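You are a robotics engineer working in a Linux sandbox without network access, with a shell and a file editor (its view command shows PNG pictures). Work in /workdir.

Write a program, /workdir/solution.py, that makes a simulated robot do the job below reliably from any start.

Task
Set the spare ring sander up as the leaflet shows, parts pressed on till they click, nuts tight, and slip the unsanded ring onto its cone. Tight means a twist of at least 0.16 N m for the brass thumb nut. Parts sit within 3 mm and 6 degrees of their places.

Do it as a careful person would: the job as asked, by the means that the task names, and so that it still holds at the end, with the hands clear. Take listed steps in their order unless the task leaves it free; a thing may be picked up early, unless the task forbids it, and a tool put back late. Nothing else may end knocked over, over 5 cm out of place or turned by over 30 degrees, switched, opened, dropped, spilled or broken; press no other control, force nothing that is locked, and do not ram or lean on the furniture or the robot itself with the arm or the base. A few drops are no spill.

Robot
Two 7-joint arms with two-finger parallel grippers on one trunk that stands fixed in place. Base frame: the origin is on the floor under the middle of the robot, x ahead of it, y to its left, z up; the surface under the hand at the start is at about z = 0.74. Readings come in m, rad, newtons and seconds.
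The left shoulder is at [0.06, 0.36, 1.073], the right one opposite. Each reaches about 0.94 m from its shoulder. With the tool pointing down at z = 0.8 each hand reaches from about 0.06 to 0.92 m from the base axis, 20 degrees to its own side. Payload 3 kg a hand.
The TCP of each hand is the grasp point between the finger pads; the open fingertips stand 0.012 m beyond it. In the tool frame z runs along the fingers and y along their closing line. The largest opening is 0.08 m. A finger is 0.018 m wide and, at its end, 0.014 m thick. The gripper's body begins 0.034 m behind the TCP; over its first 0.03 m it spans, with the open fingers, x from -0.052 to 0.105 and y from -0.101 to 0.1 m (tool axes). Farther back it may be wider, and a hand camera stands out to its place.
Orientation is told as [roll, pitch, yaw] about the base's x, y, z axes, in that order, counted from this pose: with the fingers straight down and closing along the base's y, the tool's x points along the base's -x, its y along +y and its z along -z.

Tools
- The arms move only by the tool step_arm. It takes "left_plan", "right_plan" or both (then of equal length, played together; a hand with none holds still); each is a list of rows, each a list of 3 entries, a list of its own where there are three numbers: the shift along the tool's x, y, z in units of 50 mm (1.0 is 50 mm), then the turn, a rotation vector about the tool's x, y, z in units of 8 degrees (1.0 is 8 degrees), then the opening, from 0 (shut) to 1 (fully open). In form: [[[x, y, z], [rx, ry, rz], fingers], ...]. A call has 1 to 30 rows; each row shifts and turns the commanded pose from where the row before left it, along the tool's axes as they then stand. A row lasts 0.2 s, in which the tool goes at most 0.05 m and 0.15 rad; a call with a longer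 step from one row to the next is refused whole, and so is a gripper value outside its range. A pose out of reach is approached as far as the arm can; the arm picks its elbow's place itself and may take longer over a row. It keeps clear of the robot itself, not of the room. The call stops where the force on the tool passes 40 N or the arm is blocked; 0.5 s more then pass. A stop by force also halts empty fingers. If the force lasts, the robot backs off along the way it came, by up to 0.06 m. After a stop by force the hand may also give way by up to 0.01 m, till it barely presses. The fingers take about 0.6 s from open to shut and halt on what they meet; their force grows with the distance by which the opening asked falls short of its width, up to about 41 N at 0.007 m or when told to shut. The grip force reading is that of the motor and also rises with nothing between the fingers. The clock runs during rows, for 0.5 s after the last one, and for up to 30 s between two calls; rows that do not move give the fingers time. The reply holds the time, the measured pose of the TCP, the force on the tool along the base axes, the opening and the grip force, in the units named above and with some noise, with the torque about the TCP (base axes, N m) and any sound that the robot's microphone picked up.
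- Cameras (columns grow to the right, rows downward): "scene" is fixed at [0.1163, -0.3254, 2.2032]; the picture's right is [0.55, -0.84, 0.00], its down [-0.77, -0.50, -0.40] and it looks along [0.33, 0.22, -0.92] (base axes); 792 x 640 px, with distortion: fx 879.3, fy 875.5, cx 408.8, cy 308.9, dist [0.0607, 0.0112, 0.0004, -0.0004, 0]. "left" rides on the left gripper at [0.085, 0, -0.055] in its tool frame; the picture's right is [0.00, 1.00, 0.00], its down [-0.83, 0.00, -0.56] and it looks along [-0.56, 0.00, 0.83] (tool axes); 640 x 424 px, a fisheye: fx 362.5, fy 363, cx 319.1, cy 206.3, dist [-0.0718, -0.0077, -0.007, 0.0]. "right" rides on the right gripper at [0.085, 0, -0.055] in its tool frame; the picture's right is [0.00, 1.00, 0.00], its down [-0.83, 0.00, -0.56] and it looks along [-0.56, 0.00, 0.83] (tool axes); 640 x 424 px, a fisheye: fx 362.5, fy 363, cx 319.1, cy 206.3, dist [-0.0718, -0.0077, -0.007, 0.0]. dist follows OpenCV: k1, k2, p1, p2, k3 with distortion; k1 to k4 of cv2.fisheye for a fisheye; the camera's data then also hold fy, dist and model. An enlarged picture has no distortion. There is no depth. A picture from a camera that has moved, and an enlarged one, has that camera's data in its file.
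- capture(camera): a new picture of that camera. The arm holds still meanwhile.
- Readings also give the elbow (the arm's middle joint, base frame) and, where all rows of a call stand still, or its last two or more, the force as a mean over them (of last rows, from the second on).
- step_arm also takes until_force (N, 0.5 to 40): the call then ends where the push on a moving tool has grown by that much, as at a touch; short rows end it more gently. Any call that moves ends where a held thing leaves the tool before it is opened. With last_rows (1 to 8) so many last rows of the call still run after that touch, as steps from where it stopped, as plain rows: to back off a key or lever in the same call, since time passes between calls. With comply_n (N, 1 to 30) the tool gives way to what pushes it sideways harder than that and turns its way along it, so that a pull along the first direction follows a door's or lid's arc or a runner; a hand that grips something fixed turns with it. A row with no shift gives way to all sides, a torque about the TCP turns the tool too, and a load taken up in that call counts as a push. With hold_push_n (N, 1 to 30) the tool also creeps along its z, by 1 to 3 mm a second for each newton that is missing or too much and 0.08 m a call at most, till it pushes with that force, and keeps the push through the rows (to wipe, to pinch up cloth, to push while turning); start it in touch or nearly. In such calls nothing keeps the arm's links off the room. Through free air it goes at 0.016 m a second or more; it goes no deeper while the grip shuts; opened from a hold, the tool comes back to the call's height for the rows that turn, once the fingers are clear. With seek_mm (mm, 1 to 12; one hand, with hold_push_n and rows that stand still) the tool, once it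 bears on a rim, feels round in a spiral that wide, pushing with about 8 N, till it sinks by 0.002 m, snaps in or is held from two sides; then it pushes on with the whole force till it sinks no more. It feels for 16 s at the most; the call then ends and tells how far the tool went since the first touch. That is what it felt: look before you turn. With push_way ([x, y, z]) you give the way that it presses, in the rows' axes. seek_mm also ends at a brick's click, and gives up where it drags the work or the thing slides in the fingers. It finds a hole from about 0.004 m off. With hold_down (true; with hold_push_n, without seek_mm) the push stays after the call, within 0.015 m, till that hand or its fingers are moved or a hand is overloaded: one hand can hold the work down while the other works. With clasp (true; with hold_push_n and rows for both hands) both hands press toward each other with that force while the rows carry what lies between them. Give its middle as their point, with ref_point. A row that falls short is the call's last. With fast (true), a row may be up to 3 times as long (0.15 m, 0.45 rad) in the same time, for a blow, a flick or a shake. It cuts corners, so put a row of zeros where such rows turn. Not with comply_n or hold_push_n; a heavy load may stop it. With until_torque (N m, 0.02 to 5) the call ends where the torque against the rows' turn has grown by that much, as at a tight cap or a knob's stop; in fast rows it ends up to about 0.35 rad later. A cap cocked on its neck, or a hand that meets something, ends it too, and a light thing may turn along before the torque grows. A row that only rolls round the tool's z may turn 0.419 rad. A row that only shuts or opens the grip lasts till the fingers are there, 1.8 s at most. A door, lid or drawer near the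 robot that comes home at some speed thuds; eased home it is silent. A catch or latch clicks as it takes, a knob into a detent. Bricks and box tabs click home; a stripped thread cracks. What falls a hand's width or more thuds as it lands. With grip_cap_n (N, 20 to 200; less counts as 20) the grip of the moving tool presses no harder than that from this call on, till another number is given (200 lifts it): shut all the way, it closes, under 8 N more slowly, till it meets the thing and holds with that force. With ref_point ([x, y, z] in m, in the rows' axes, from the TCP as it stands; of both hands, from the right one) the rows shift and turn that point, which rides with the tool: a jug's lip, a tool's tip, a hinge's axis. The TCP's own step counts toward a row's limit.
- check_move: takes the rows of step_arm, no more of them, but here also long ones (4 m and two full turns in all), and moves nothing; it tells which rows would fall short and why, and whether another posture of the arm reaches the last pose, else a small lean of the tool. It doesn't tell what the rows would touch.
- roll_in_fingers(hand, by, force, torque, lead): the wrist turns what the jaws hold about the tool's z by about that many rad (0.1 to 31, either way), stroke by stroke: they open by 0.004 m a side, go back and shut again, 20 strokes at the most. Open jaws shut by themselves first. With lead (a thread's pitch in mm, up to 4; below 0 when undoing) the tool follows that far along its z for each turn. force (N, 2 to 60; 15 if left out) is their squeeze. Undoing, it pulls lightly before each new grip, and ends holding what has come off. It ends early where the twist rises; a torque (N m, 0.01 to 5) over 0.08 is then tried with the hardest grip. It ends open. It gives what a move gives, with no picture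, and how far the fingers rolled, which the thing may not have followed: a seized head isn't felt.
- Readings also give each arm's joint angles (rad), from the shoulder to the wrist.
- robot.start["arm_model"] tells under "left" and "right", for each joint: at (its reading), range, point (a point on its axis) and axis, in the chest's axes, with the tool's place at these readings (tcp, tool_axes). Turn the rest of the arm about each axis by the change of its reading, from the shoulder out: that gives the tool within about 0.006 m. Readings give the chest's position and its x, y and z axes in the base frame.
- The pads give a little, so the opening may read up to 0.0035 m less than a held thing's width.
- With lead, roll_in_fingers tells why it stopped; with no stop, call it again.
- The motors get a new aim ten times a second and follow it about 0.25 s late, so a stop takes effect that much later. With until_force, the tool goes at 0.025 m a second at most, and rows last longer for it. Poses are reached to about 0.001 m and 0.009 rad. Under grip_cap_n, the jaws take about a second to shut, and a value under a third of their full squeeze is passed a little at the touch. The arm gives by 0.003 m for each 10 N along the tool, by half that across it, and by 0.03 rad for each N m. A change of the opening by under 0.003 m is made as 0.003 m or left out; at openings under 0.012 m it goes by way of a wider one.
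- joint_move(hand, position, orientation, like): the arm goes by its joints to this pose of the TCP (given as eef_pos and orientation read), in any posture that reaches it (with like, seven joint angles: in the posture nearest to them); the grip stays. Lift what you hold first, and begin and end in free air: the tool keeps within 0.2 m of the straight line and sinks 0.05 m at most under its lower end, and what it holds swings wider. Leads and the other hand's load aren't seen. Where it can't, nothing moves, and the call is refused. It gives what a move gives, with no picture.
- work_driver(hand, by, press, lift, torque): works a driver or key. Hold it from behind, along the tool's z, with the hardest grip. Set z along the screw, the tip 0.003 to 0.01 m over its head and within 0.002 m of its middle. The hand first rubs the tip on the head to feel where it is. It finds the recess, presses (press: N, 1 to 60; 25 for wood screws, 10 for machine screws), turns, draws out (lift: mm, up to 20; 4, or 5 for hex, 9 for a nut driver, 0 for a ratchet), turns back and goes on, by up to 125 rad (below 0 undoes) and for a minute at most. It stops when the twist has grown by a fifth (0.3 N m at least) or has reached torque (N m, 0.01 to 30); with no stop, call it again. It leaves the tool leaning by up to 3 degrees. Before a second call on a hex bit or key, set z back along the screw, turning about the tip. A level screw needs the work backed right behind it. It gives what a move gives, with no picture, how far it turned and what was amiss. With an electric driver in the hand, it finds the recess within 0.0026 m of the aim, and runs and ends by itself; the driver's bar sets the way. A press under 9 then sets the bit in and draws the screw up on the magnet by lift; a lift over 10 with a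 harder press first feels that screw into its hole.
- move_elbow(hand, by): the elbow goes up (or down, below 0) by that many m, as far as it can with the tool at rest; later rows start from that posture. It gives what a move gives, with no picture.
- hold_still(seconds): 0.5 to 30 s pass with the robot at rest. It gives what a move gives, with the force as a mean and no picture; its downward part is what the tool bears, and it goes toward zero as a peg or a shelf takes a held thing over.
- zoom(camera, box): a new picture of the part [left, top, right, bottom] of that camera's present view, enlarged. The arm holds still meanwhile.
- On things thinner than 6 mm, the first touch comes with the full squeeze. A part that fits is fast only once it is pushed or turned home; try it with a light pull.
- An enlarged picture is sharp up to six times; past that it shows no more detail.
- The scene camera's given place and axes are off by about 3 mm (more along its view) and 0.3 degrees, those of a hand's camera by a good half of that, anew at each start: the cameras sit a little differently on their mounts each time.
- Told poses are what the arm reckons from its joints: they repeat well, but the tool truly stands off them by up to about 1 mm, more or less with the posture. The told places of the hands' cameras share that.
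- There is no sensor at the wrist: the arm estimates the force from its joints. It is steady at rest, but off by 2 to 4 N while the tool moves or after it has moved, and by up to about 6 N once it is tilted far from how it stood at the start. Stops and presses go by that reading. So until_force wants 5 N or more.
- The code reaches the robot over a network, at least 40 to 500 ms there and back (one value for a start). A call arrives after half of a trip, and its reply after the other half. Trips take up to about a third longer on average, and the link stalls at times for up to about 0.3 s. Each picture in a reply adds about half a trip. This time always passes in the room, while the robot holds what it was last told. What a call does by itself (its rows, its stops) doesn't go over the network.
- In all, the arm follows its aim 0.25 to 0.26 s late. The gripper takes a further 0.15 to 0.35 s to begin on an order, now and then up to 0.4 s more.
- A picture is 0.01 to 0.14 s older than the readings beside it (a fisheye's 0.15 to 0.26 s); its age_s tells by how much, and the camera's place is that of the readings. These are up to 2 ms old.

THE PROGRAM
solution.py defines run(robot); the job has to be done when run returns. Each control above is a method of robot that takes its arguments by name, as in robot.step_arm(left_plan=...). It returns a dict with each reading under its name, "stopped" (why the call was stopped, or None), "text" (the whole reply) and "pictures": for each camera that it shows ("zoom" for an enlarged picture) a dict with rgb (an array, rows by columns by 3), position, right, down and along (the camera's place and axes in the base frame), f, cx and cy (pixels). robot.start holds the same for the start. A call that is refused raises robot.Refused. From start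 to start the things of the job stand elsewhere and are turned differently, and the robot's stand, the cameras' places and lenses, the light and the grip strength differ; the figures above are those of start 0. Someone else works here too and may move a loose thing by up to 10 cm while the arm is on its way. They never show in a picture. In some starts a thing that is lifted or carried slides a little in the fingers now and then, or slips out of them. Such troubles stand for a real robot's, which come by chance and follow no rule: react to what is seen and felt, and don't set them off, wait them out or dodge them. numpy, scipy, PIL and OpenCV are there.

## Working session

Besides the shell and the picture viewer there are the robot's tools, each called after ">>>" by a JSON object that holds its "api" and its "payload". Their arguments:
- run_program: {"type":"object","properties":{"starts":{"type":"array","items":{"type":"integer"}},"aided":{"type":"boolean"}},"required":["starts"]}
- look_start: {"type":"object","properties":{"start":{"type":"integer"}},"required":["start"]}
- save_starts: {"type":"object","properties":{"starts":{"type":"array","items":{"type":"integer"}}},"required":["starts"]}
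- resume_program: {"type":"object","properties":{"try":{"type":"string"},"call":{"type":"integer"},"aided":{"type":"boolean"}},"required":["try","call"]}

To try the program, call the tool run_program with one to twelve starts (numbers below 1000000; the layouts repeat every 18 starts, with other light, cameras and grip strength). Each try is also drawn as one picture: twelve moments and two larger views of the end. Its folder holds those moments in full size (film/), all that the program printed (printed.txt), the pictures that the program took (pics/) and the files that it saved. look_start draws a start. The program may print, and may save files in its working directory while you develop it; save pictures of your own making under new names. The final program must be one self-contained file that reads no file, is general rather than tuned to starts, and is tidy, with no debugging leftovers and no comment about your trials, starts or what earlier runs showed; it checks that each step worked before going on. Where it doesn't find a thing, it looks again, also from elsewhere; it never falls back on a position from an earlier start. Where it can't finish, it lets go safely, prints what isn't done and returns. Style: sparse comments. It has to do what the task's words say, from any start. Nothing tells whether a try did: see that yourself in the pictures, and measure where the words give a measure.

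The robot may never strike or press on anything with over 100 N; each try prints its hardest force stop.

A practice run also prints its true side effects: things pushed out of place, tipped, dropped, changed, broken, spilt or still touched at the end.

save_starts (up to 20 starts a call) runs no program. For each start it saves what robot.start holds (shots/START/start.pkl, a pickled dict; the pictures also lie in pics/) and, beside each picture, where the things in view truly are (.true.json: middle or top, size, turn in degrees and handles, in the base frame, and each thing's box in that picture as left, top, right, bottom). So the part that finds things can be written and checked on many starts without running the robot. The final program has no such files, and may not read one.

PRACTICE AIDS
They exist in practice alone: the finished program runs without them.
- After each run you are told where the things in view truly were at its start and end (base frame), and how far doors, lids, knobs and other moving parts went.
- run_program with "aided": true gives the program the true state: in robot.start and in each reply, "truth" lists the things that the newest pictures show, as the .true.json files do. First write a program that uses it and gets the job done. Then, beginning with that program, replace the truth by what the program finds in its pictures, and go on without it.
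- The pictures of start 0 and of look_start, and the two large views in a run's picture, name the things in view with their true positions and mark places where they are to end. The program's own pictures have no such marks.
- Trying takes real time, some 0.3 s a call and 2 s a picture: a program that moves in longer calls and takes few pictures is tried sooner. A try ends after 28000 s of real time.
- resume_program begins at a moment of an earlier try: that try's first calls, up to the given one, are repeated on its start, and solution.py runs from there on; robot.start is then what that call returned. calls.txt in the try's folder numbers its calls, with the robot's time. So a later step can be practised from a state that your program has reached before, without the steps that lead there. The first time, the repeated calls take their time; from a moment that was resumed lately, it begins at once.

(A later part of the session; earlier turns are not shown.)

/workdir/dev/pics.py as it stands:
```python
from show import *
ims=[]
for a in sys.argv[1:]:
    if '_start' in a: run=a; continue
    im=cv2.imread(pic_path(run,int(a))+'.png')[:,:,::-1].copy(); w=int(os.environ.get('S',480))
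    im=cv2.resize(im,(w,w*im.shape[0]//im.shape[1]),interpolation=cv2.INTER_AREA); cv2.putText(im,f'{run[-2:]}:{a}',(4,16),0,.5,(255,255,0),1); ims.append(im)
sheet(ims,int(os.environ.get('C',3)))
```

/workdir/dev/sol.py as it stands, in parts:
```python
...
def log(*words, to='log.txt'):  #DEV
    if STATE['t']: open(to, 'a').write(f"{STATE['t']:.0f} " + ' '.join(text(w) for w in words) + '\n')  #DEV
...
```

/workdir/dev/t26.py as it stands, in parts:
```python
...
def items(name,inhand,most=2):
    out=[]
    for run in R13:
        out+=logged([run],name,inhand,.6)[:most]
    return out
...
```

View /tmp/m50.png

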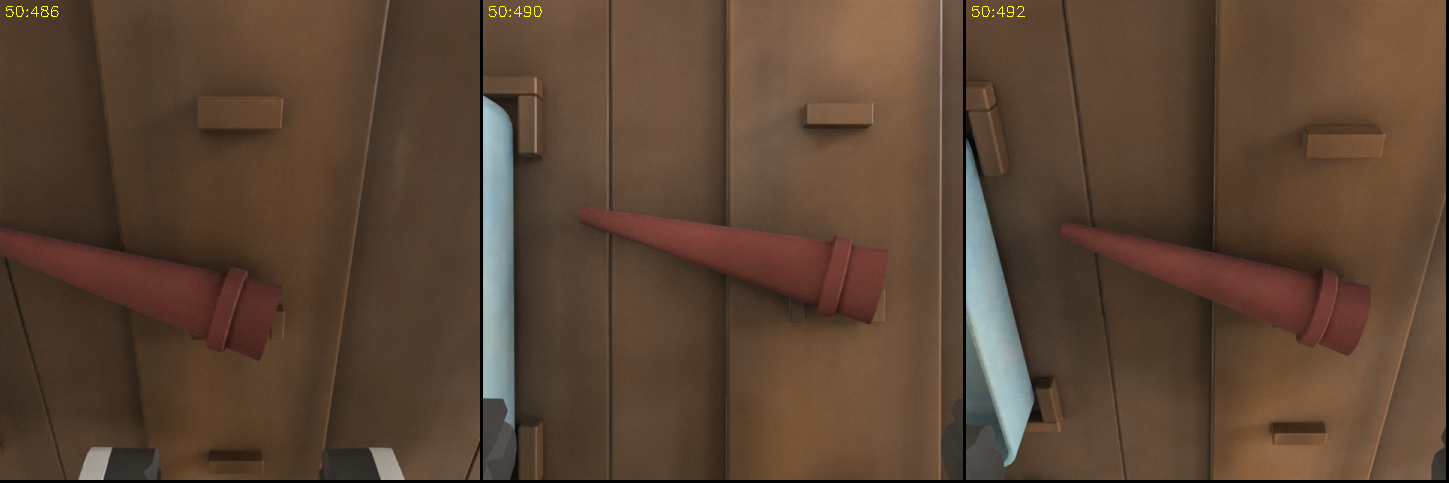

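```bash
cd /workdir/dev; export OMP_NUM_THREADS=1 OPENBLAS_NUM_THREADS=1; C=4 S=400 python pics.py 019_start46 11 13 52 54 58 60 106 125; cp /tmp/m.png /tmp/m46.png; cat show.py | head -30
```

```text
"""show.py run pic[:k] ... -> overlay of logged fits"""
from tool import *
import sol
def fits(run): return [json.loads(l) for l in open(f'/workdir/runs/{run}/fits.jsonl')]
def shapes_of(name): return next((k.shapes for k in NAMES if k.name==name),None) or getattr(sol,name)
def picture(run,f,j=0):
    n=f['pics'][j]; path=pic_path(run,n)
    p=load(path); p.frame=np.array(f['cams'][j]); p.hand=p.told@inverse(CAMERA); h=[np.array(x) for x in f['hiders'][j]]
    p.hiders=[(s,T) for (s,_),T in zip(hand_solids(np.eye(4),0),h)]; p.number=n
    return p
def pic_path(run,n):
    nums=[int(l.split()[1]) for l in open(f'/workdir/runs/{run}/calls.log') if l.split()[2:3]==['picture']]
    files=sorted(glob.glob(f'/workdir/runs/{run}/pics/*.png'),key=lambda f:int(os.path.basename(f).split('_')[0]))[3:]
    return files[nums.index(n)][:-4]
if __name__=='__main__':
    ims=[]; size=int(os.environ.get('S',640))
    for a in sys.argv[1:]:
        if '_start' in a: run=a; F=fits(run); continue
        n,*k=a.split(':'); fs=[f for f in F if int(n) in f['pics']]; f=fs[int(k[0])] if k else max(fs,key=lambda f:f['share'])
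        p=picture(run,f,f['pics'].index(int(n))); im=draw(p,[(shapes_of(f['name']),np.array(f['frame']))],step=float(os.environ.get('STEP',.0008)))
        if size!=640: im=cv2.resize(im,(size,size*im.shape[0]//im.shape[1]),interpolation=cv2.INTER_AREA)
        ims.append(im)
    sheet(ims,int(os.environ.get('C',2)))
```

View /tmp/m46.png

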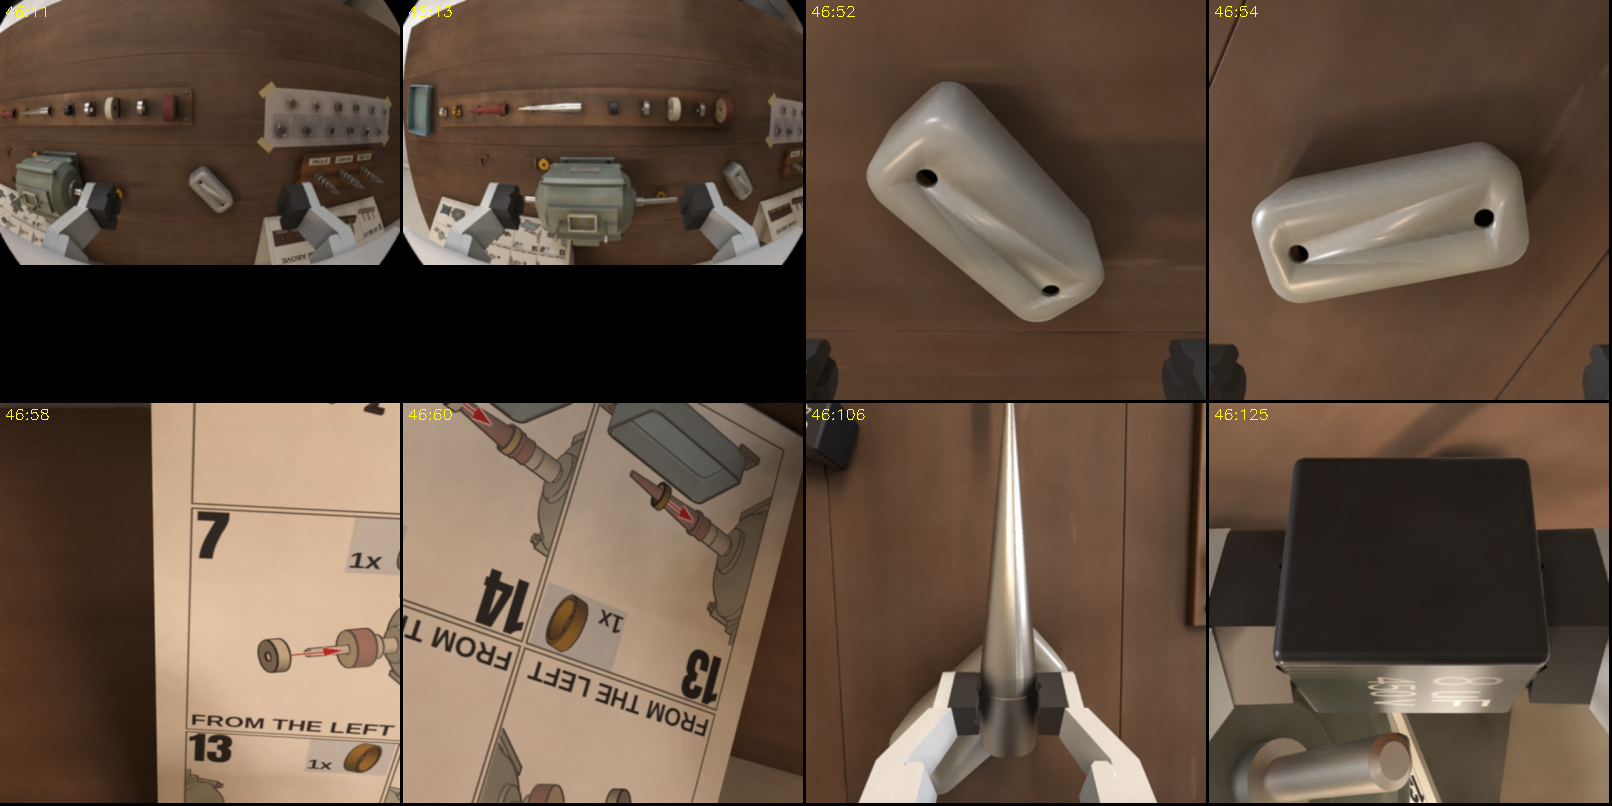

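```bash
cd /workdir/runs; for d in 016_* 019_*; do n=${d#*start}; echo -n "$n L$((n%18)) "; grep "fit LEAF" $d/log.txt | tail -1 | sed -E 's/.*share ([0-9.]+).* at (.*)/\1 \2/' | tr '\n' ' '; awk '/== find capacitor cover/{f=1;next} /== /{f=0} f&&/identify/{for(i=1;i<=NF;i++) if($i=="share") printf " cov %s", $(i+1)}' $d/log.txt; echo; done | sort -k2.2,2n; grep -h "not where" 016_*/log.txt 019_*/log.txt | cut -c1-70 | tr '\n' ';'; for n in 49 53; do echo; echo == $n;  grep -B7 -A5 "passed its limit" 019_start$n/log.txt | cut -c1-150; done; echo == 48; grep -B5 -A2 "met something" 019_start48/log.txt | cut -c1-150
```

```text
30 L12 0.75 [889.9 -359.1 739.6] -2.36  cov 0.49 cov 0.32 cov 0.31 cov 0.41 cov 0.78
31 L13 0.67 [838.0 -370.9 740.0] 3.04  cov 0.90
32 L14 0.71 [822.2 -366.1 739.6] -7.26  cov 0.69 cov 0.61 cov 0.35 cov 0.60 cov 0.37 cov 0.78 cov 0.81 cov 0.53 cov 0.76 cov 0.76 cov 0.76 cov 0.60 cov 0.21 cov 0.55 cov 0.55
33 L15 0.64 [847.0 -271.8 739.6] 2.24  cov 0.69
34 L16 0.66 [846.0 -353.8 740.3] 1.18  cov 0.61 cov 0.40 cov 0.43 cov 0.59
35 L17 0.74 [822.2 -458.9 740.6] 6.45  cov 0.84
36 L0 0.51 [840.3 -252.9 740.2] 2.57  cov 0.61 cov 0.29 cov 0.49 cov 0.34
37 L1 0.71 [850.0 -544.2 740.1] -1.13  cov 0.77
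38 L2 0.49 [895.9 -187.4 740.0] -0.83  cov 0.47 cov 0.44 cov 0.27 cov 0.86
39 L3 0.69 [865.8 -399.8 740.8] -9.80  cov 0.69 cov 0.28 cov 0.43 cov 0.27 cov 0.40 cov 0.19 cov 0.30 cov 0.44 cov 0.26 cov 0.31 cov 0.29 cov 0.43 cov 0.27 cov 0.43 cov 0.18 cov 0.32 cov 0.33 cov 0.26 cov 0.31 cov 0.28 cov 0.37 cov 0.35 cov 0.52 cov 0.19 cov 0.47 cov 0.50 cov 0.09 cov 0.38 cov 0.18
40 L4 0.68 [876.2 -415.1 739.4] -0.55  cov 0.49 cov 0.38 cov 0.39 cov 0.80
41 L5 0.69 [823.6 -252.0 739.8] -2.37  cov 0.83 cov 0.72
42 L6 0.78 [888.1 -310.8 740.7] -3.29  cov 0.79
43 L7 0.67 [838.8 -304.5 739.5] -0.56  cov 0.70
44 L8 0.66 [895.7 -219.9 740.7] 2.31  cov 0.80
45 L9 0.69 [803.2 -323.4 740.7] -0.56  cov 0.72
46 L10 0.48 [875.0 -325.2 739.4] -3.27  cov 0.50 cov 0.64
47 L11 0.68 [860.9 -238.2 740.1] -11.0  cov 0.48 cov 0.30 cov 0.22 cov 0.34 cov 0.51 cov 0.53 cov 0.46 cov 0.35 cov 0.80
48 L12 0.78 [889.6 -358.1 740.2] -2.31  cov 0.49 cov 0.83
49 L13 0.66 [837.3 -367.7 740.8] 3.32  cov 0.81
50 L14 0.71 [822.3 -365.7 739.7] -7.12  cov 0.77 cov 0.84 cov 0.83 cov 0.79 cov 0.79 cov 0.55 cov 0.51 cov 0.22 cov 0.58 cov 0.30 cov 0.26 cov 0.75
51 L15 0.64 [845.6 -270.9 740.5] 2.15  cov 0.58 cov 0.44 cov 0.49 cov 0.39
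52 L16 0.69 [846.6 -354.8 739.7] 0.81  cov 0.64 cov 0.39
53 L17 0.69 [822.7 -461.3 739.6] 6.41  cov 0.86
1692 TROUBLE sandpaper cone it is not where it was;1202 TROUBLE dust pan it is not where it was;314 TROUBLE capacitor it is not where it was;230 TROUBLE capacitor cover it is not where it was;1197 TROUBLE thumb nut it is not where it was;1228 TROUBLE thumb nut it is not where it was;1267 TROUBLE thumb nut it is not where it was;513 TROUBLE capacitor it is not where it was;918 TROUBLE thumb nut it is not where it was;1491 TROUBLE sandpaper cone it is not where it was;
== 49
289 push 15 F [-2.70 1.80 12.8] went [-0.60 0.50 -0.20] aim [0.20 -0.40 -9.00]
291 push 19 F [0.30 0.20 16.0] went [-0.70 0.50 -0.20] aim [-0.10 -0.20 -12.0]
293 push 23 F [-1.10 1.10 21.8] went [-0.80 0.50 -0.30] aim [0.30 -0.20 -15.1]
295 push 27 F [-1.90 0.10 24.7] went [-0.80 0.50 -0.30] aim [0.40 -0.10 -17.6]
297 push 31 F [-2.80 2.50 29.3] went [-0.80 0.50 -0.30] aim [0.20 -0.50 -20.6]
299 push 35 F [-4.40 1.80 33.4] went [-0.80 0.50 -0.30] aim [-0.00 -0.00 -23.4]
299 HEARD [heard: snap]
299 STOPPED stopped in row 1 (left hand): the force on the tool passed its limit at 40 N (the readings are from after the stop); the commanded pose is
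299 push 35 F [0.10 -1.30 0.40] went [-0.30 0.50 -5.90] aim [0.00 0.00 0.00]
303 fit capacitor [131] share 0.75 moved [0.17 0.29 -3.95] [1.68 0.17 -1.58 0.00 -0.01 -0.00] at [737.0 -50.2 920.0] 0.60
303 proud 1.60 fast True
303 == carry capacitor cover left -166/25 > 90/25 True 1.89
318 fit capacitor cover [134] share 0.80 moved [0.84 0.82 0.17] [0.00 0.00 -0.04 0.01 -0.00 0.00] at [849.2 162.9 761.8] -76.3

== 53
1257 push 11 F [-0.30 -9.10 1.80] went [0.10 0.50 0.10] aim [-1.21 9.07 -1.13]
1259 push 15 F [-0.40 -13.7 2.00] went [-0.20 1.00 0.00] aim [-1.41 11.4 -1.13]
1261 push 19 F [0.60 -16.9 2.00] went [-0.70 1.20 0.00] aim [-1.21 13.7 -1.03]
1263 push 23 F [-0.20 -20.5 2.40] went [-0.60 1.50 0.10] aim [-1.11 16.2 -0.93]
1265 push 27 F [-0.20 -24.9 2.40] went [-0.50 1.60 0.10] aim [-1.21 19.1 -0.73]
1267 push 31 F [-0.10 -28.8 3.00] went [-0.10 2.00 0.10] aim [-1.71 21.6 -0.53]
1268 HEARD [heard: snap]
1268 STOPPED stopped in row 3 (right hand): the force on the tool passed its limit at 44 N (the readings are from after the stop); the commanded pose 
1268 push 35 F [2.60 -0.40 -0.90] went [-0.10 1.10 2.90] aim [0.00 0.00 0.00]
1272 fit steel taper [342] share 0.83 moved [-0.08 0.21 0.30] [-0.55 -0.17 -0.01 -0.00 -0.00 0.00] at [737.6 -219.0 828.3] 69.8
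1272 proud 2.65 fast True
1272 == carry sandpaper cone right 90/5 > 90/5 True 0.71
1276 fit sandpaper cone [344] share 0.78 moved [0.41 -0.88 0.02] [0.00 0.00 0.02 0.00 -0.00 0.00] at [562.2 -280.6 760.6] -0.01
== 48
211 fit TOP [87 89] share 0.69 moved [-0.47 0.38 -0.20] [0.00 0.00 -0.06 0.00 0.00 0.00] at [786.6 1.68 740.0] -0.04
218 fit capacitor [91] share 0.96 moved [0.48 0.91 -0.42] [0.00 0.00 -3.80 -0.01 -0.01 -0.00] at [717.5 442.1 755.8] 176.0
220 off [0.69 0.94 2.75] 0.35
221 approach left 12.7 side [0.81 -0.69 0.01] of 10 F [0.80 -0.60 1.50] True
222 approach left 12.8 side [-0.50 -0.01 0.03] of 10 F [1.50 -1.90 2.40] True
224 TROUBLE capacitor the fingers met something
224 == find capacitor
231 fit capacitor [99 101] share 0.90 moved [-0.37 0.34 -1.21] [-0.13 0.16 2.20 -0.01 0.00 -0.00] at [745.6 452.1 755.0] 172.2
```

```bash
cd /workdir/runs/019_start45; ls film | tr '\n' ' '; python - <<'E'
import cv2,glob,numpy as np
fs=sorted(glob.glob('film/*.png'))
ims=[cv2.imread(f) for f in fs]; print([i.shape for i in ims][:3], len(ims))
a=cv2.imread('/workdir/start0/pics/000_scene.png')
sel=[ims[k] for k in (7,8,9)]
h=520
cv2.imwrite('/tmp/f45.png',np.hstack([cv2.resize(i,(i.shape[1]*h//i.shape[0],h)) for i in sel]))
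E
cd /workdir/dev;  export OMP_NUM_THREADS=1 OPENBLAS_NUM_THREADS=1; S=520 C=3 python show.py 019_start46 52 54 24; cp /tmp/m.png /tmp/m46.png
```

```text
00_0s.png 01_45s.png 02_71s.png 03_140s.png 04_185s.png 05_263s.png 06_330s.png 07_459s.png 08_660s.png 09_946s.png 10_1109s.png 11_1273s.png [(400, 640, 3), (400, 640, 3), (400, 640, 3)] 12
```

View /tmp/f45.png

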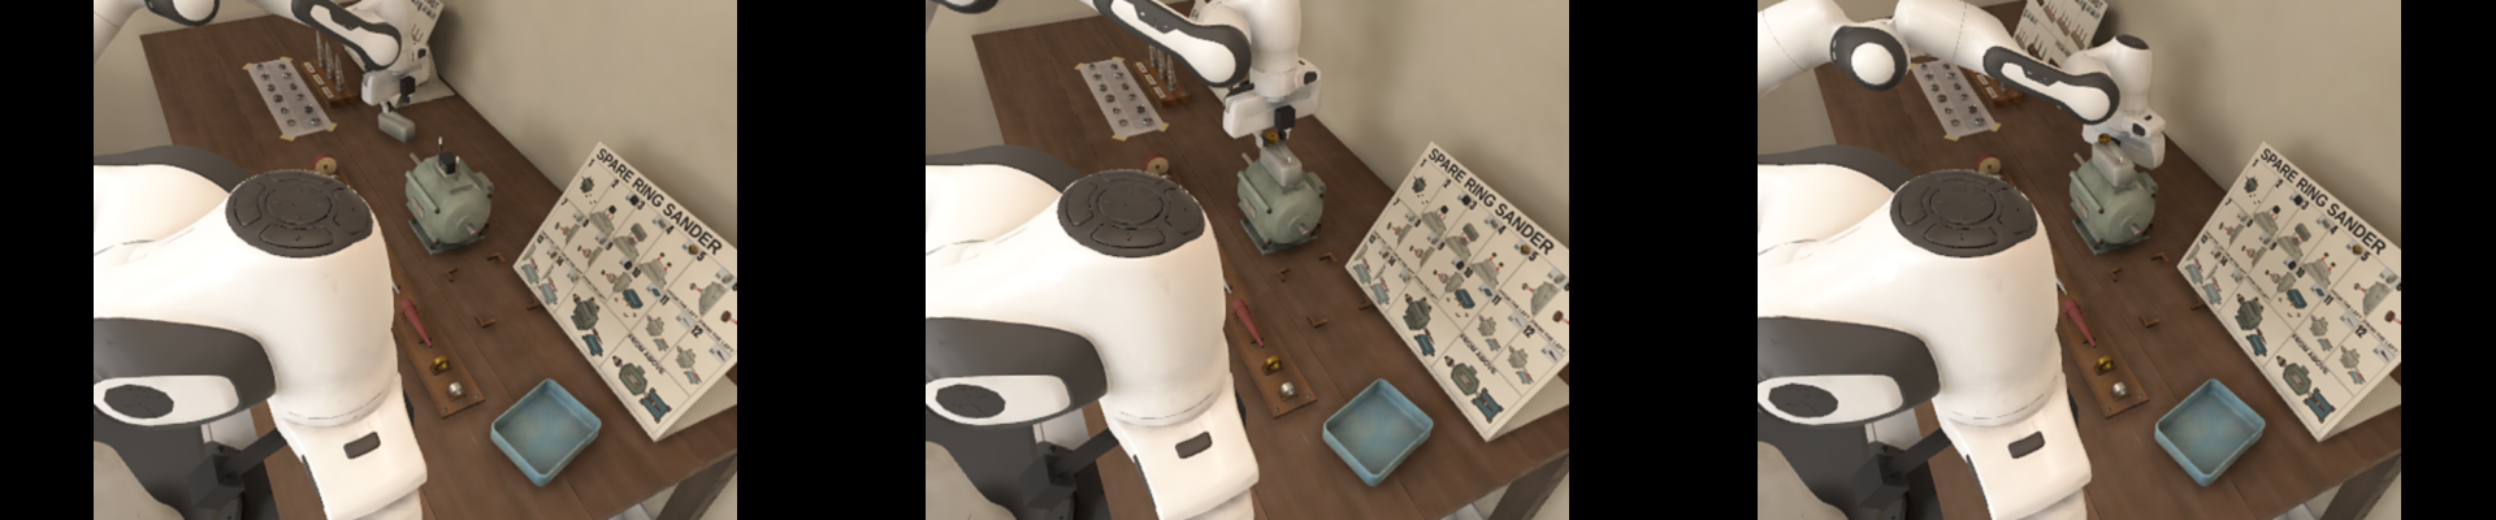

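View /tmp/m46.png

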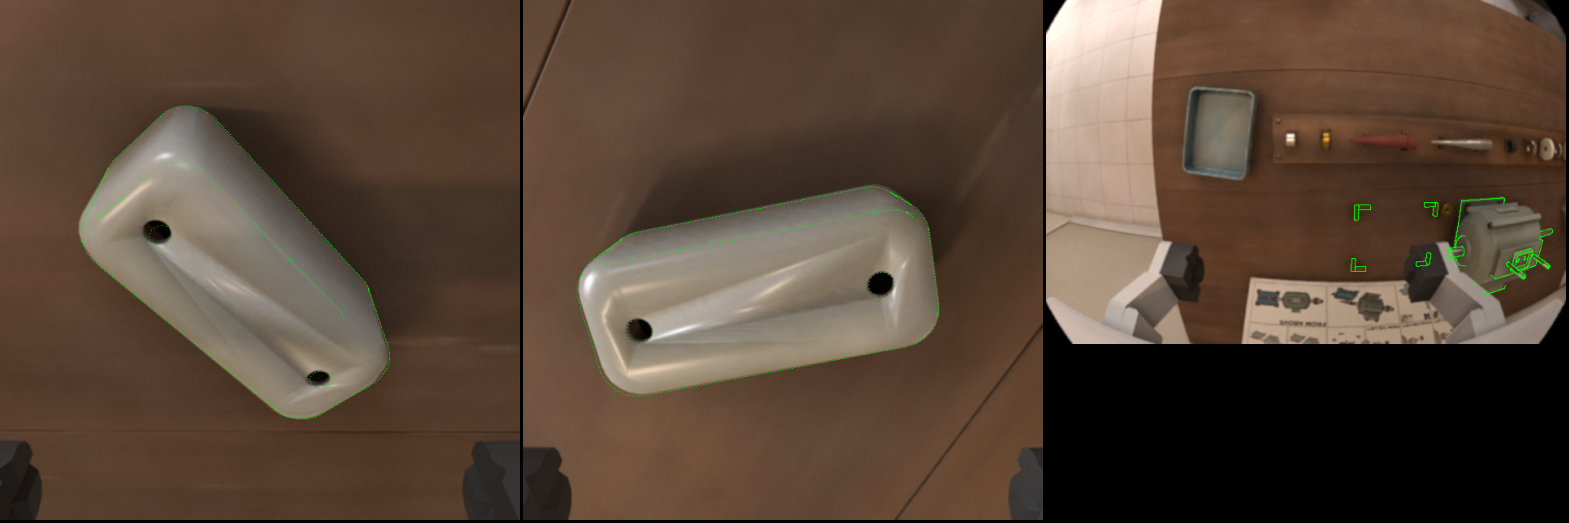

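```bash
cd /workdir/dev; cat > sm.py <<'E'
"""sm.py RUNPREFIX: per start, last proud/fast of each click part, nut torque stops"""
import sys,glob,re
for d in sorted(glob.glob(f'/workdir/runs/{sys.argv[1]}_*'),key=lambda d:int(d.split('start')[1])):
    out={}; cur=None; n=0; snaps=0; pops=0; thuds=0; presses={}
    for l in open(d+'/log.txt'):
        m=re.match(r'\d+ == carry (.*?) (left|right)',l)
        if m: cur=m[1].split()[-1]
        if '== press' in l: presses[cur]=presses.get(cur,0)+1
        m=re.match(r'\d+ proud (\S+) fast (\w+)',l)
        if m: out[cur]=(float(m[1]),m[2][0])
        n+='rolled the twist' in l
        if 'HEARD' in l: snaps+=l.count('snap'); pops+=l.count('pop'); thuds+=l.count('thud')
    print(d.split('start')[1],' '.join(f"{k[:5]} {v[0]:.1f}{v[1] if k in ('capacitor','collar','taper','cone') or k=='clamp' else ''}{'*'*presses.get(k,0)}" for k,v in out.items()),'| nuts',n,'snaps',snaps,'pops',pops,'thuds',thuds)
E
sed -i "s/cur=m\[1\].split()\[-1\]/cur=m[1].split()[-1] if 'clamp' not in m[1] else 'clamp'/" sm.py; python sm.py 019; awk '/== carry clamp/{f=1} /== carry unsanded/{f=0} f' ../runs/019_start53/log.txt | cut -c1-140 | tail -22
```

```text
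42 capac 1.9T* cover 0.3 nut -5.4 flang 0.6 drum 0.4 wheel 0.7 colla 0.0T pan -0.0 taper 0.8T cone -0.3T* clamp 0.4T ring -0.6 | nuts 2 snaps 5 pops 0 thuds 2
43 capac -0.0T cover -0.8 nut -7.5 flang 0.1 drum -0.3 wheel 0.4 colla -0.3T pan -0.4 taper 1.6T cone 0.7T* clamp 1.0T ring -0.5 | nuts 2 snaps 5 pops 0 thuds 0
44 capac 1.6T* cover -0.2 nut -7.4 flang 0.5 drum 0.3 wheel 0.4 colla -0.1T pan -1.1 taper 1.3T cone 0.2T* clamp 0.9T ring -0.1 | nuts 2 snaps 5 pops 0 thuds 0
45 capac -1.5F*** cover -0.2 nut -6.7 | nuts 1 snaps 0 pops 0 thuds 1
46  | nuts 0 snaps 0 pops 0 thuds 0
47 capac 1.4T* cover 0.3 nut -6.2 flang 1.0 drum 0.3 wheel 0.2 colla -0.0T pan -0.4 taper 1.6T cone -0.7T* clamp 1.6T ring -0.0 | nuts 2 snaps 5 pops 0 thuds 0
48 capac -1.6T cover 2.7 nut -8.0 flang 0.3 drum 0.7 wheel 0.4 colla 0.4T pan 0.4 taper 1.2T cone 0.5T* clamp 0.8T ring -0.4 | nuts 2 snaps 5 pops 0 thuds 0
49 capac 1.6T* cover 0.2 nut -5.8 flang 0.2 drum -0.1 wheel 0.3 colla 0.1T pan -0.5 taper 1.2T cone 0.2T* clamp 0.1T ring -1.4 | nuts 2 snaps 5 pops 0 thuds 0
50 capac -1.5T cover 1.9 nut -6.5 flang 0.6 drum 0.4 wheel 0.5 colla -0.2T pan -0.2 taper 1.5T | nuts 2 snaps 3 pops 0 thuds 0
51 capac -1.0T cover -0.6 nut -7.0 flang 0.7 drum 0.1 wheel 0.1 colla 0.2T pan 0.4 taper 1.6T cone -0.0T* clamp 0.8T ring -0.6 | nuts 2 snaps 5 pops 0 thuds 0
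52 capac -1.5T* cover -0.7 nut -5.7 flang 0.2 drum 0.2 wheel 0.5 colla -0.4T pan 0.2 taper 1.7T cone 0.7T* clamp 1.1T* ring -0.9 | nuts 2 snaps 5 pops 0 thuds 0
53 capac -1.0T cover 1.0 nut -8.8 flang 0.1 drum 0.3 wheel 0.3 colla 0.0T pan -0.9 taper 2.6T* cone 0.4T* clamp 0.5T ring 1.2 | nuts 2 snaps 5 pops 1 thuds 0
1327 == carry clamp ring right 90/15 > 90/15 True 0.95
1335 fit clamp ring [372] share 0.88 moved [0.50 -1.14 0.20] [0.00 0.00 -0.01 0.01 0.01 -0.00] at [562.2 -375.8 761.8] -0.04
1339 approach left 0.38 side [-0.29 -0.10 0.00] of 10 F [1.20 1.70 1.20] False
1342 gripped 27.6 for 28.6
1346 fit clamp ring [379] share 0.95 moved [0.25 -0.31 0.14] [0.21 0.35 0.06 0.00 0.00 -0.00] at [737.8 -312.8 827.1] 69.4
1351 approach left 0.29 side [0.35 0.00 -0.79] of 8 F [0.00 0.50 0.60] False
1360 approach left 3.40 side [-0.14 -0.00 1.13] of 10 F [-2.60 -5.40 5.90] False
1360 fit clamp ring [384] share 0.94 moved [0.26 -0.37 0.52] [0.23 -0.20 0.02 -0.00 0.00 0.00] at [737.3 -208.9 827.7] 69.4
1360 in 1.73 clicks 0
1363 push 7 F [2.30 -4.90 -0.60] went [-0.10 0.00 -0.20] aim [-0.21 6.65 -0.81]
1365 push 11 F [-0.30 -8.60 0.70] went [-0.10 0.10 -0.20] aim [-0.01 9.17 -0.67]
1367 push 15 F [0.00 -12.9 -0.30] went [-0.10 0.20 -0.10] aim [-0.31 12.0 -0.29]
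1369 HEARD [heard: snap]
1369 push 19 F [-0.20 -15.6 0.20] went [0.30 1.20 -0.70] aim [-1.01 13.8 0.30]
1374 fit clamp ring [392] share 0.94 moved [0.14 -0.32 0.50] [0.00 0.43 -0.00 0.00 0.00 0.00] at [737.1 -207.4 828.2] 69.4
1374 proud 0.50 fast True
```

```bash
cd /workdir/runs; grep -n "HEARD\|== \|proud" 019_start53/log.txt | awk -F: '{print $2 $3}' | awk '$1>1100' | cut -c1-110; echo; awk '/== press/{c++} /== carry unsanded/{c=9} c==9' 019_start53/log.txt | cut -c1-140 | tail -22; echo ==== 45;  awk '/== carry capacitor (l|r)/{f=1} /== carry capacitor cover/{f=0} f' 019_start45/log.txt | grep -v "push 7\|push 11\|push 15\|push 19\|push 27\|push 31\| fit TOP" | cut -c1-140 | tail -60
```

```text
1110 proud 0.15 fast False
1110 == carry locking collar left -90/0 > -90/0 True 0.40
1143 HEARD [heard snap]
1148 proud 0.04 fast True
1148 == carry dust pan right 88/-0 > 90/-0 True 0.50
1189 proud -0.89 fast False
1189 == carry steel taper right 90/-5 > 90/-5 True 1.23
1246 proud 2.34 fast False
1246 == press right 90/0
1268 HEARD [heard snap]
1272 proud 2.65 fast True
1272 == carry sandpaper cone right 90/5 > 90/5 True 0.71
1307 proud 1.78 fast False
1307 == press right 90/0
1323 HEARD [heard snap]
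1327 proud 0.43 fast True
1327 == carry clamp ring right 90/15 > 90/15 True 0.95
1369 HEARD [heard snap]
1374 proud 0.50 fast True
1374 == carry unsanded ring right 90/0 > 90/0 True 1.99
1428 HEARD [heard pop]
1448 proud 1.22 fast False

1398 approach left -0.24 side [0.29 0.00 -0.02] of 8 F [1.50 -1.00 0.90] False
1403 approach left 29.7 side [0.07 0.00 -0.29] of 10 F [-0.70 -1.90 1.50] True
1405 approach left 29.6 side [0.00 0.00 0.00] of 10 F [-0.80 -1.00 1.40] True
1411 STOPPED stopped in row 3 (right hand): it sank and bears again, or is held from two sides; the commanded pose is now the measured one
1411 felt 24.0 [-0.56 -24.0 0.08]
1413 approach left 25.5 side [0.10 0.00 -0.10] of 10 F [0.60 -0.50 1.10] True
1415 approach left 25.3 side [-0.10 -0.00 0.00] of 10 F [1.40 -0.70 1.60] True
1420 STOPPED stopped in row 3 (right hand): it sank and bears again, or is held from two sides; the commanded pose is now the measured one
1420 felt 23.5 [-0.06 -23.5 -0.02]
1421 approach left 24.8 side [-0.10 -0.00 0.10] of 10 F [0.10 0.40 1.70] True
1423 approach left 24.7 side [0.00 0.00 0.00] of 10 F [-0.60 -0.30 1.90] True
1423 fit unsanded ring [412] share 0.95 moved [0.89 -0.10 2.13] [0.06 -1.87 -0.06 -0.00 -0.00 0.00] at [737.1 -250.9 825.0] 68.3
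1428 HEARD [heard: pop]
1428 fit unsanded ring [414] share 0.61 moved [-1.78 -0.25 0.15] [0.24 4.47 -0.16 -0.00 -0.01 -0.00] at [738.0 -312.8 825.4] 70.5
1428 fit unsanded ring [414] share 0.72 moved [-2.93 -0.26 0.68] [0.26 13.5 0.11 -0.00 -0.00 -0.00] at [738.0 -312.5 825.2] 74.2
1433 approach left -0.17 side [-0.16 0.00 -0.54] of 8 F [0.80 -1.60 -0.10] False
1444 STOPPED stopped in row 3 (right hand): it sank and bears again, or is held from two sides; the commanded pose is now the measured one
1444 felt 0.53 [-0.61 -0.53 0.56]
1444 fit unsanded ring [418] share 0.93 moved [0.10 -0.19 0.54] [0.16 0.04 -0.06 -0.00 -0.00 0.00] at [736.6 -227.5 827.0] 68.4
1444 in 0.57 clicks -1
1448 fit unsanded ring [421] share 0.97 moved [-0.12 -0.57 0.56] [0.29 -0.13 -0.00 -0.00 -0.00 -0.00] at [737.0 -228.1 827.4] 68.4
1448 proud 1.22 fast False
==== 45
266 == carry capacitor left 28/0 > -90/-0 True 1.40
276 fit capacitor [109] share 0.94 moved [0.05 0.22 -0.44] [0.00 0.00 0.03 -0.01 -0.01 -0.00] at [640.0 485.8 755.8] 117.9
280 approach left 0.55 side [0.59 -0.26 -0.02] of 10 F [0.90 -0.20 1.10] False
284 gripped 26.1 for 26.0
288 HEARD [heard: thud]
288 STOPPED stopped in row 5 (left hand): the held thing left the tool; the commanded pose is now the measured one
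288 TROUBLE capacitor it slipped out of the fingers
288 == find capacitor
297 fit capacitor [119 121] share 0.78 moved [-0.13 -0.85 -1.74] [-0.09 -0.44 5.20 -0.00 -0.00 -0.00] at [647.6 484.8 755.0] 45.2
297 fit capacitor [119 121] share 0.77 moved [1.27 -0.85 -1.74] [-0.03 -0.45 -4.76 -0.00 -0.00 -0.00] at [647.6 484.8 755.0] 0.61
297 fit capacitor [119 121] share 0.50 moved [0.01 0.71 -0.22] [8.47 -7.89 -5.01 0.00 0.01 -0.00] at [647.7 484.9 753.5] 37.5
297 fit capacitor [119 121] share 0.49 moved [-2.22 -1.62 4.11] [-0.52 -0.69 5.16 0.00 -0.00 -0.00] at [645.5 482.6 757.8] 34.7
297 fit capacitor [119 121] share 0.77 moved [-3.03 -0.78 -1.52] [-0.17 0.51 14.7 -0.01 -0.00 -0.00] at [647.5 484.9 755.2] 44.7
297 fit capacitor [119 121] share 0.57 moved [-0.38 0.67 -0.34] [1.01 1.49 5.20 -0.01 0.00 0.00] at [644.5 487.7 760.4] 34.6
297 fit capacitor [119 121] share 0.44 moved [1.67 3.40 -1.54] [5.20 2.21 -13.7 0.00 0.01 -0.00] at [650.8 487.6 752.2] 31.7
297 fit capacitor [119 121] share 0.62 moved [-0.37 0.10 -0.47] [0.00 0.00 -0.15 -0.01 0.00 0.00] at [647.2 484.9 756.3] 45.1
297 identify [646.8 484.7 763.1] share 0.78 [647.2 484.9 756.3] up [0.00 -0.00 1.00]
297 == carry capacitor left -45/30 > -90/30 True 1.26
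307 fit capacitor [123] share 0.88 moved [-0.24 0.35 -0.19] [0.00 0.00 0.03 -0.01 -0.00 -0.00] at [647.0 485.2 756.1] 45.1
311 approach left -0.13 side [-0.26 0.05 -0.00] of 10 F [0.10 -1.30 2.00] False
314 gripped 25.5 for 26.0
323 fit capacitor [130] share 0.92 moved [-0.88 0.11 -1.02] [0.21 0.79 -0.16 -0.00 -0.00 0.00] at [735.6 48.5 939.8] -0.02
328 approach left 5.01 side [-0.57 0.42 -0.00] of 8 F [0.30 0.80 0.90] True
330 approach left 5.01 side [-0.40 0.00 -0.00] of 8 F [0.20 0.80 1.00] True
336 STOPPED stopped in row 3 (left hand): it sank and bears again, or is held from two sides; the commanded pose is now the measured one
336 felt 1.91 [0.61 0.29 1.91]
338 approach left 3.31 side [0.00 0.00 0.00] of 10 F [-0.70 0.70 5.10] False
338 fit capacitor [136] share 0.90 moved [-0.72 -0.05 0.43] [0.14 -2.05 0.32 -0.00 -0.00 -0.00] at [737.2 48.9 920.9] -0.49
338 in 1.12 clicks 0
348 push 23 F [2.80 -1.30 21.1] went [-0.20 -0.30 -0.90] aim [-1.90 2.43 -17.0]
350 push 23 F [-4.60 1.00 23.6] went [-0.10 -1.00 -1.70] aim [-1.40 3.05 -16.9]
351 push 23 F [-2.40 1.20 21.8] went [-0.10 -1.10 -1.80] aim [-2.29 3.70 -16.7]
357 fit capacitor [147] share 0.61 moved [-0.03 1.25 -1.51] [0.61 0.85 0.44 0.01 0.00 -0.00] at [737.5 48.8 922.4] -0.11
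357 proud 3.42 fast False
357 == press left -0/0
366 approach left 1.48 side [0.37 -0.27 -0.00] of 6 F [0.90 -0.10 3.40] False
376 push 23 F [-0.20 0.40 20.7] went [-0.10 0.10 0.00] aim [-1.55 0.88 -15.4]
382 push 35 F [-2.10 1.30 34.1] went [-0.10 0.10 0.00] aim [-2.75 0.98 -23.6]
384 push 35 F [-2.10 1.20 34.0] went [-0.10 0.10 0.00] aim [-3.15 1.29 -24.1]
385 push 35 F [0.50 0.20 34.7] went [-0.10 0.10 0.00] aim [-3.54 1.49 -24.7]
390 fit capacitor [163] share 0.77 moved [0.24 0.43 -3.99] [0.39 -0.22 -0.13 0.00 -0.01 -0.00] at [737.7 49.0 918.4] -0.24
390 proud -0.59 fast False
390 == press left -0/0
396 approach left 5.29 side [-0.21 0.09 -0.00] of 6 F [0.40 0.70 0.60] True
398 approach left 5.29 side [-0.10 -0.00 -0.00] of 6 F [0.10 1.00 0.50] True
408 push 23 F [0.00 0.30 20.5] went [0.10 0.00 0.00] aim [-1.90 1.31 -13.8]
414 push 35 F [-1.60 0.80 32.8] went [0.10 0.00 0.00] aim [-3.09 2.21 -22.0]
416 push 35 F [1.00 -0.30 33.6] went [0.10 0.00 0.00] aim [-3.59 2.41 -23.1]
417 push 35 F [0.30 0.00 35.1] went [0.10 0.00 0.00] aim [-3.49 2.41 -23.7]
422 fit capacitor [180] share 0.96 moved [-0.36 0.12 -1.06] [2.32 0.24 -0.04 0.00 0.00 -0.00] at [737.3 49.1 917.4] -0.30
422 proud -1.65 fast False
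422 == press left -0/0
428 approach left 6.55 side [0.25 -0.58 -0.00] of 6 F [0.60 0.70 1.20] True
430 approach left 6.65 side [-0.00 -0.00 0.00] of 6 F [0.10 0.20 1.80] True
440 push 23 F [0.30 0.50 20.6] went [0.00 0.00 -0.10] aim [-1.60 0.41 -14.0]
446 push 35 F [-0.90 1.10 32.4] went [0.00 0.00 -0.10] aim [-2.50 1.01 -22.2]
448 push 35 F [-2.10 1.70 35.5] went [0.00 0.00 -0.10] aim [-2.70 1.41 -23.5]
449 push 35 F [-2.70 0.30 35.5] went [0.00 0.00 -0.10] aim [-2.99 1.91 -23.4]
454 fit capacitor [197] share 0.97 moved [-0.04 0.16 0.18] [0.11 0.15 0.13 0.00 -0.00 0.00] at [737.3 49.2 917.5] -0.17
454 proud -1.47 fast False
```

```bash
cd /workdir/runs; awk '/== carry unsanded/{c=9} c==9' 019_start53/log.txt | cut -c1-140 | head -8;  sed -E 's/ q \[.*//' 019_start53/calls.log | awk '$1>=1385 && $1<=1428' | cut -c1-120; cd ../dev; export OMP_NUM_THREADS=1 OPENBLAS_NUM_THREADS=1; C=4 S=400 python pics.py 019_start45 109 119 121 123 130 136 147 197; cp /tmp/m.png /tmp/m45.png; n=$(awk '/== carry unsanded/{c=9} c==9' ../runs/019_start53/log.txt | grep -o "ring \[[0-9]*\]" | tr -dc '0-9\n' | uniq | head -4 | tr '\n' ' '); C=4 S=400 python show.py 019_start53 $n; cp /tmp/m.png /tmp/m53.png
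```

```text
1374 == carry unsanded ring right 90/0 > 90/0 True 1.99
1382 fit unsanded ring [394] share 0.92 moved [0.49 -0.68 0.05] [0.00 0.00 0.01 0.00 0.00 0.00] at [562.1 -430.4 758.7] -0.02
1386 approach left -0.15 side [0.47 -0.12 -0.00] of 10 F [0.30 0.30 3.40] False
1390 gripped 21.3 for 22.3
1394 fit unsanded ring [401] share 0.95 moved [0.19 -0.11 -0.38] [0.08 0.14 -0.11 0.00 0.00 0.00] at [737.2 -313.8 827.5] 69.6
1398 approach left -0.24 side [0.29 0.00 -0.02] of 8 F [1.50 -1.00 0.90] False
1403 approach left 29.7 side [0.07 0.00 -0.29] of 10 F [-0.70 -1.90 1.50] True
1405 approach left 29.6 side [0.00 0.00 0.00] of 10 F [-0.80 -1.00 1.40] True
1386 396 r [562.6 -430.5 768.5] 90/0 F [0.30 0.30 3.40] op 32.5
1388 397 r [562.6 -430.5 768.5] 90/0 F [1.20 0.70 2.80] op 21.8
1390 398 r [562.6 -430.4 768.5] 90/0 F [1.10 0.70 2.70] op 21.3
1391 399 r [561.8 -430.7 828.1] 90/0 F [0.60 0.50 0.70] op 21.3
1391 off [-0.36 -0.31 -0.56] 0.19
1394 400 r [737.1 -313.6 837.1] 90/0 F [-0.40 -1.00 0.90] op 21.3
1394 off [-0.07 0.72 0.07] 0.20
1394 401 picture
1396 402 r [737.5 -304.7 836.2] 90/-0 F [0.80 -1.70 -0.60] op 21.3
1398 403 r [737.5 -295.2 836.6] 90/-0 F [1.50 -1.00 0.90] op 21.3
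1403 404 r [737.3 -255.3 836.3] 90/-0 F [-0.70 -1.90 1.50] op 21.3
1405 405 r [737.3 -255.2 836.3] 90/-0 F [-0.80 -1.00 1.40] op 21.3
1411 406 r [736.6 -250.9 836.7] 90/-0 F [1.30 -0.50 0.50] op 21.3
1413 407 r [736.7 -250.9 836.6] 89/0 F [0.60 -0.50 1.10] op 21.3
1415 408 r [736.6 -250.7 836.6] 89/0 F [1.40 -0.70 1.60] op 21.3
1420 409 r [737.1 -250.4 836.6] 90/0 F [-0.60 -0.30 2.90] op 21.3
1421 410 r [737.0 -250.2 836.7] 89/0 F [0.10 0.40 1.70] op 21.3
1423 411 r [737.0 -250.1 836.7] 89/0 F [-0.60 -0.30 1.90] op 21.3
1423 412 picture
1428 413 r [737.7 -313.5 836.6] 89/0 F [2.10 1.10 2.00] op 21.3
1428 off [0.63 -0.20 -0.13] 0.31
1428 414 picture
```

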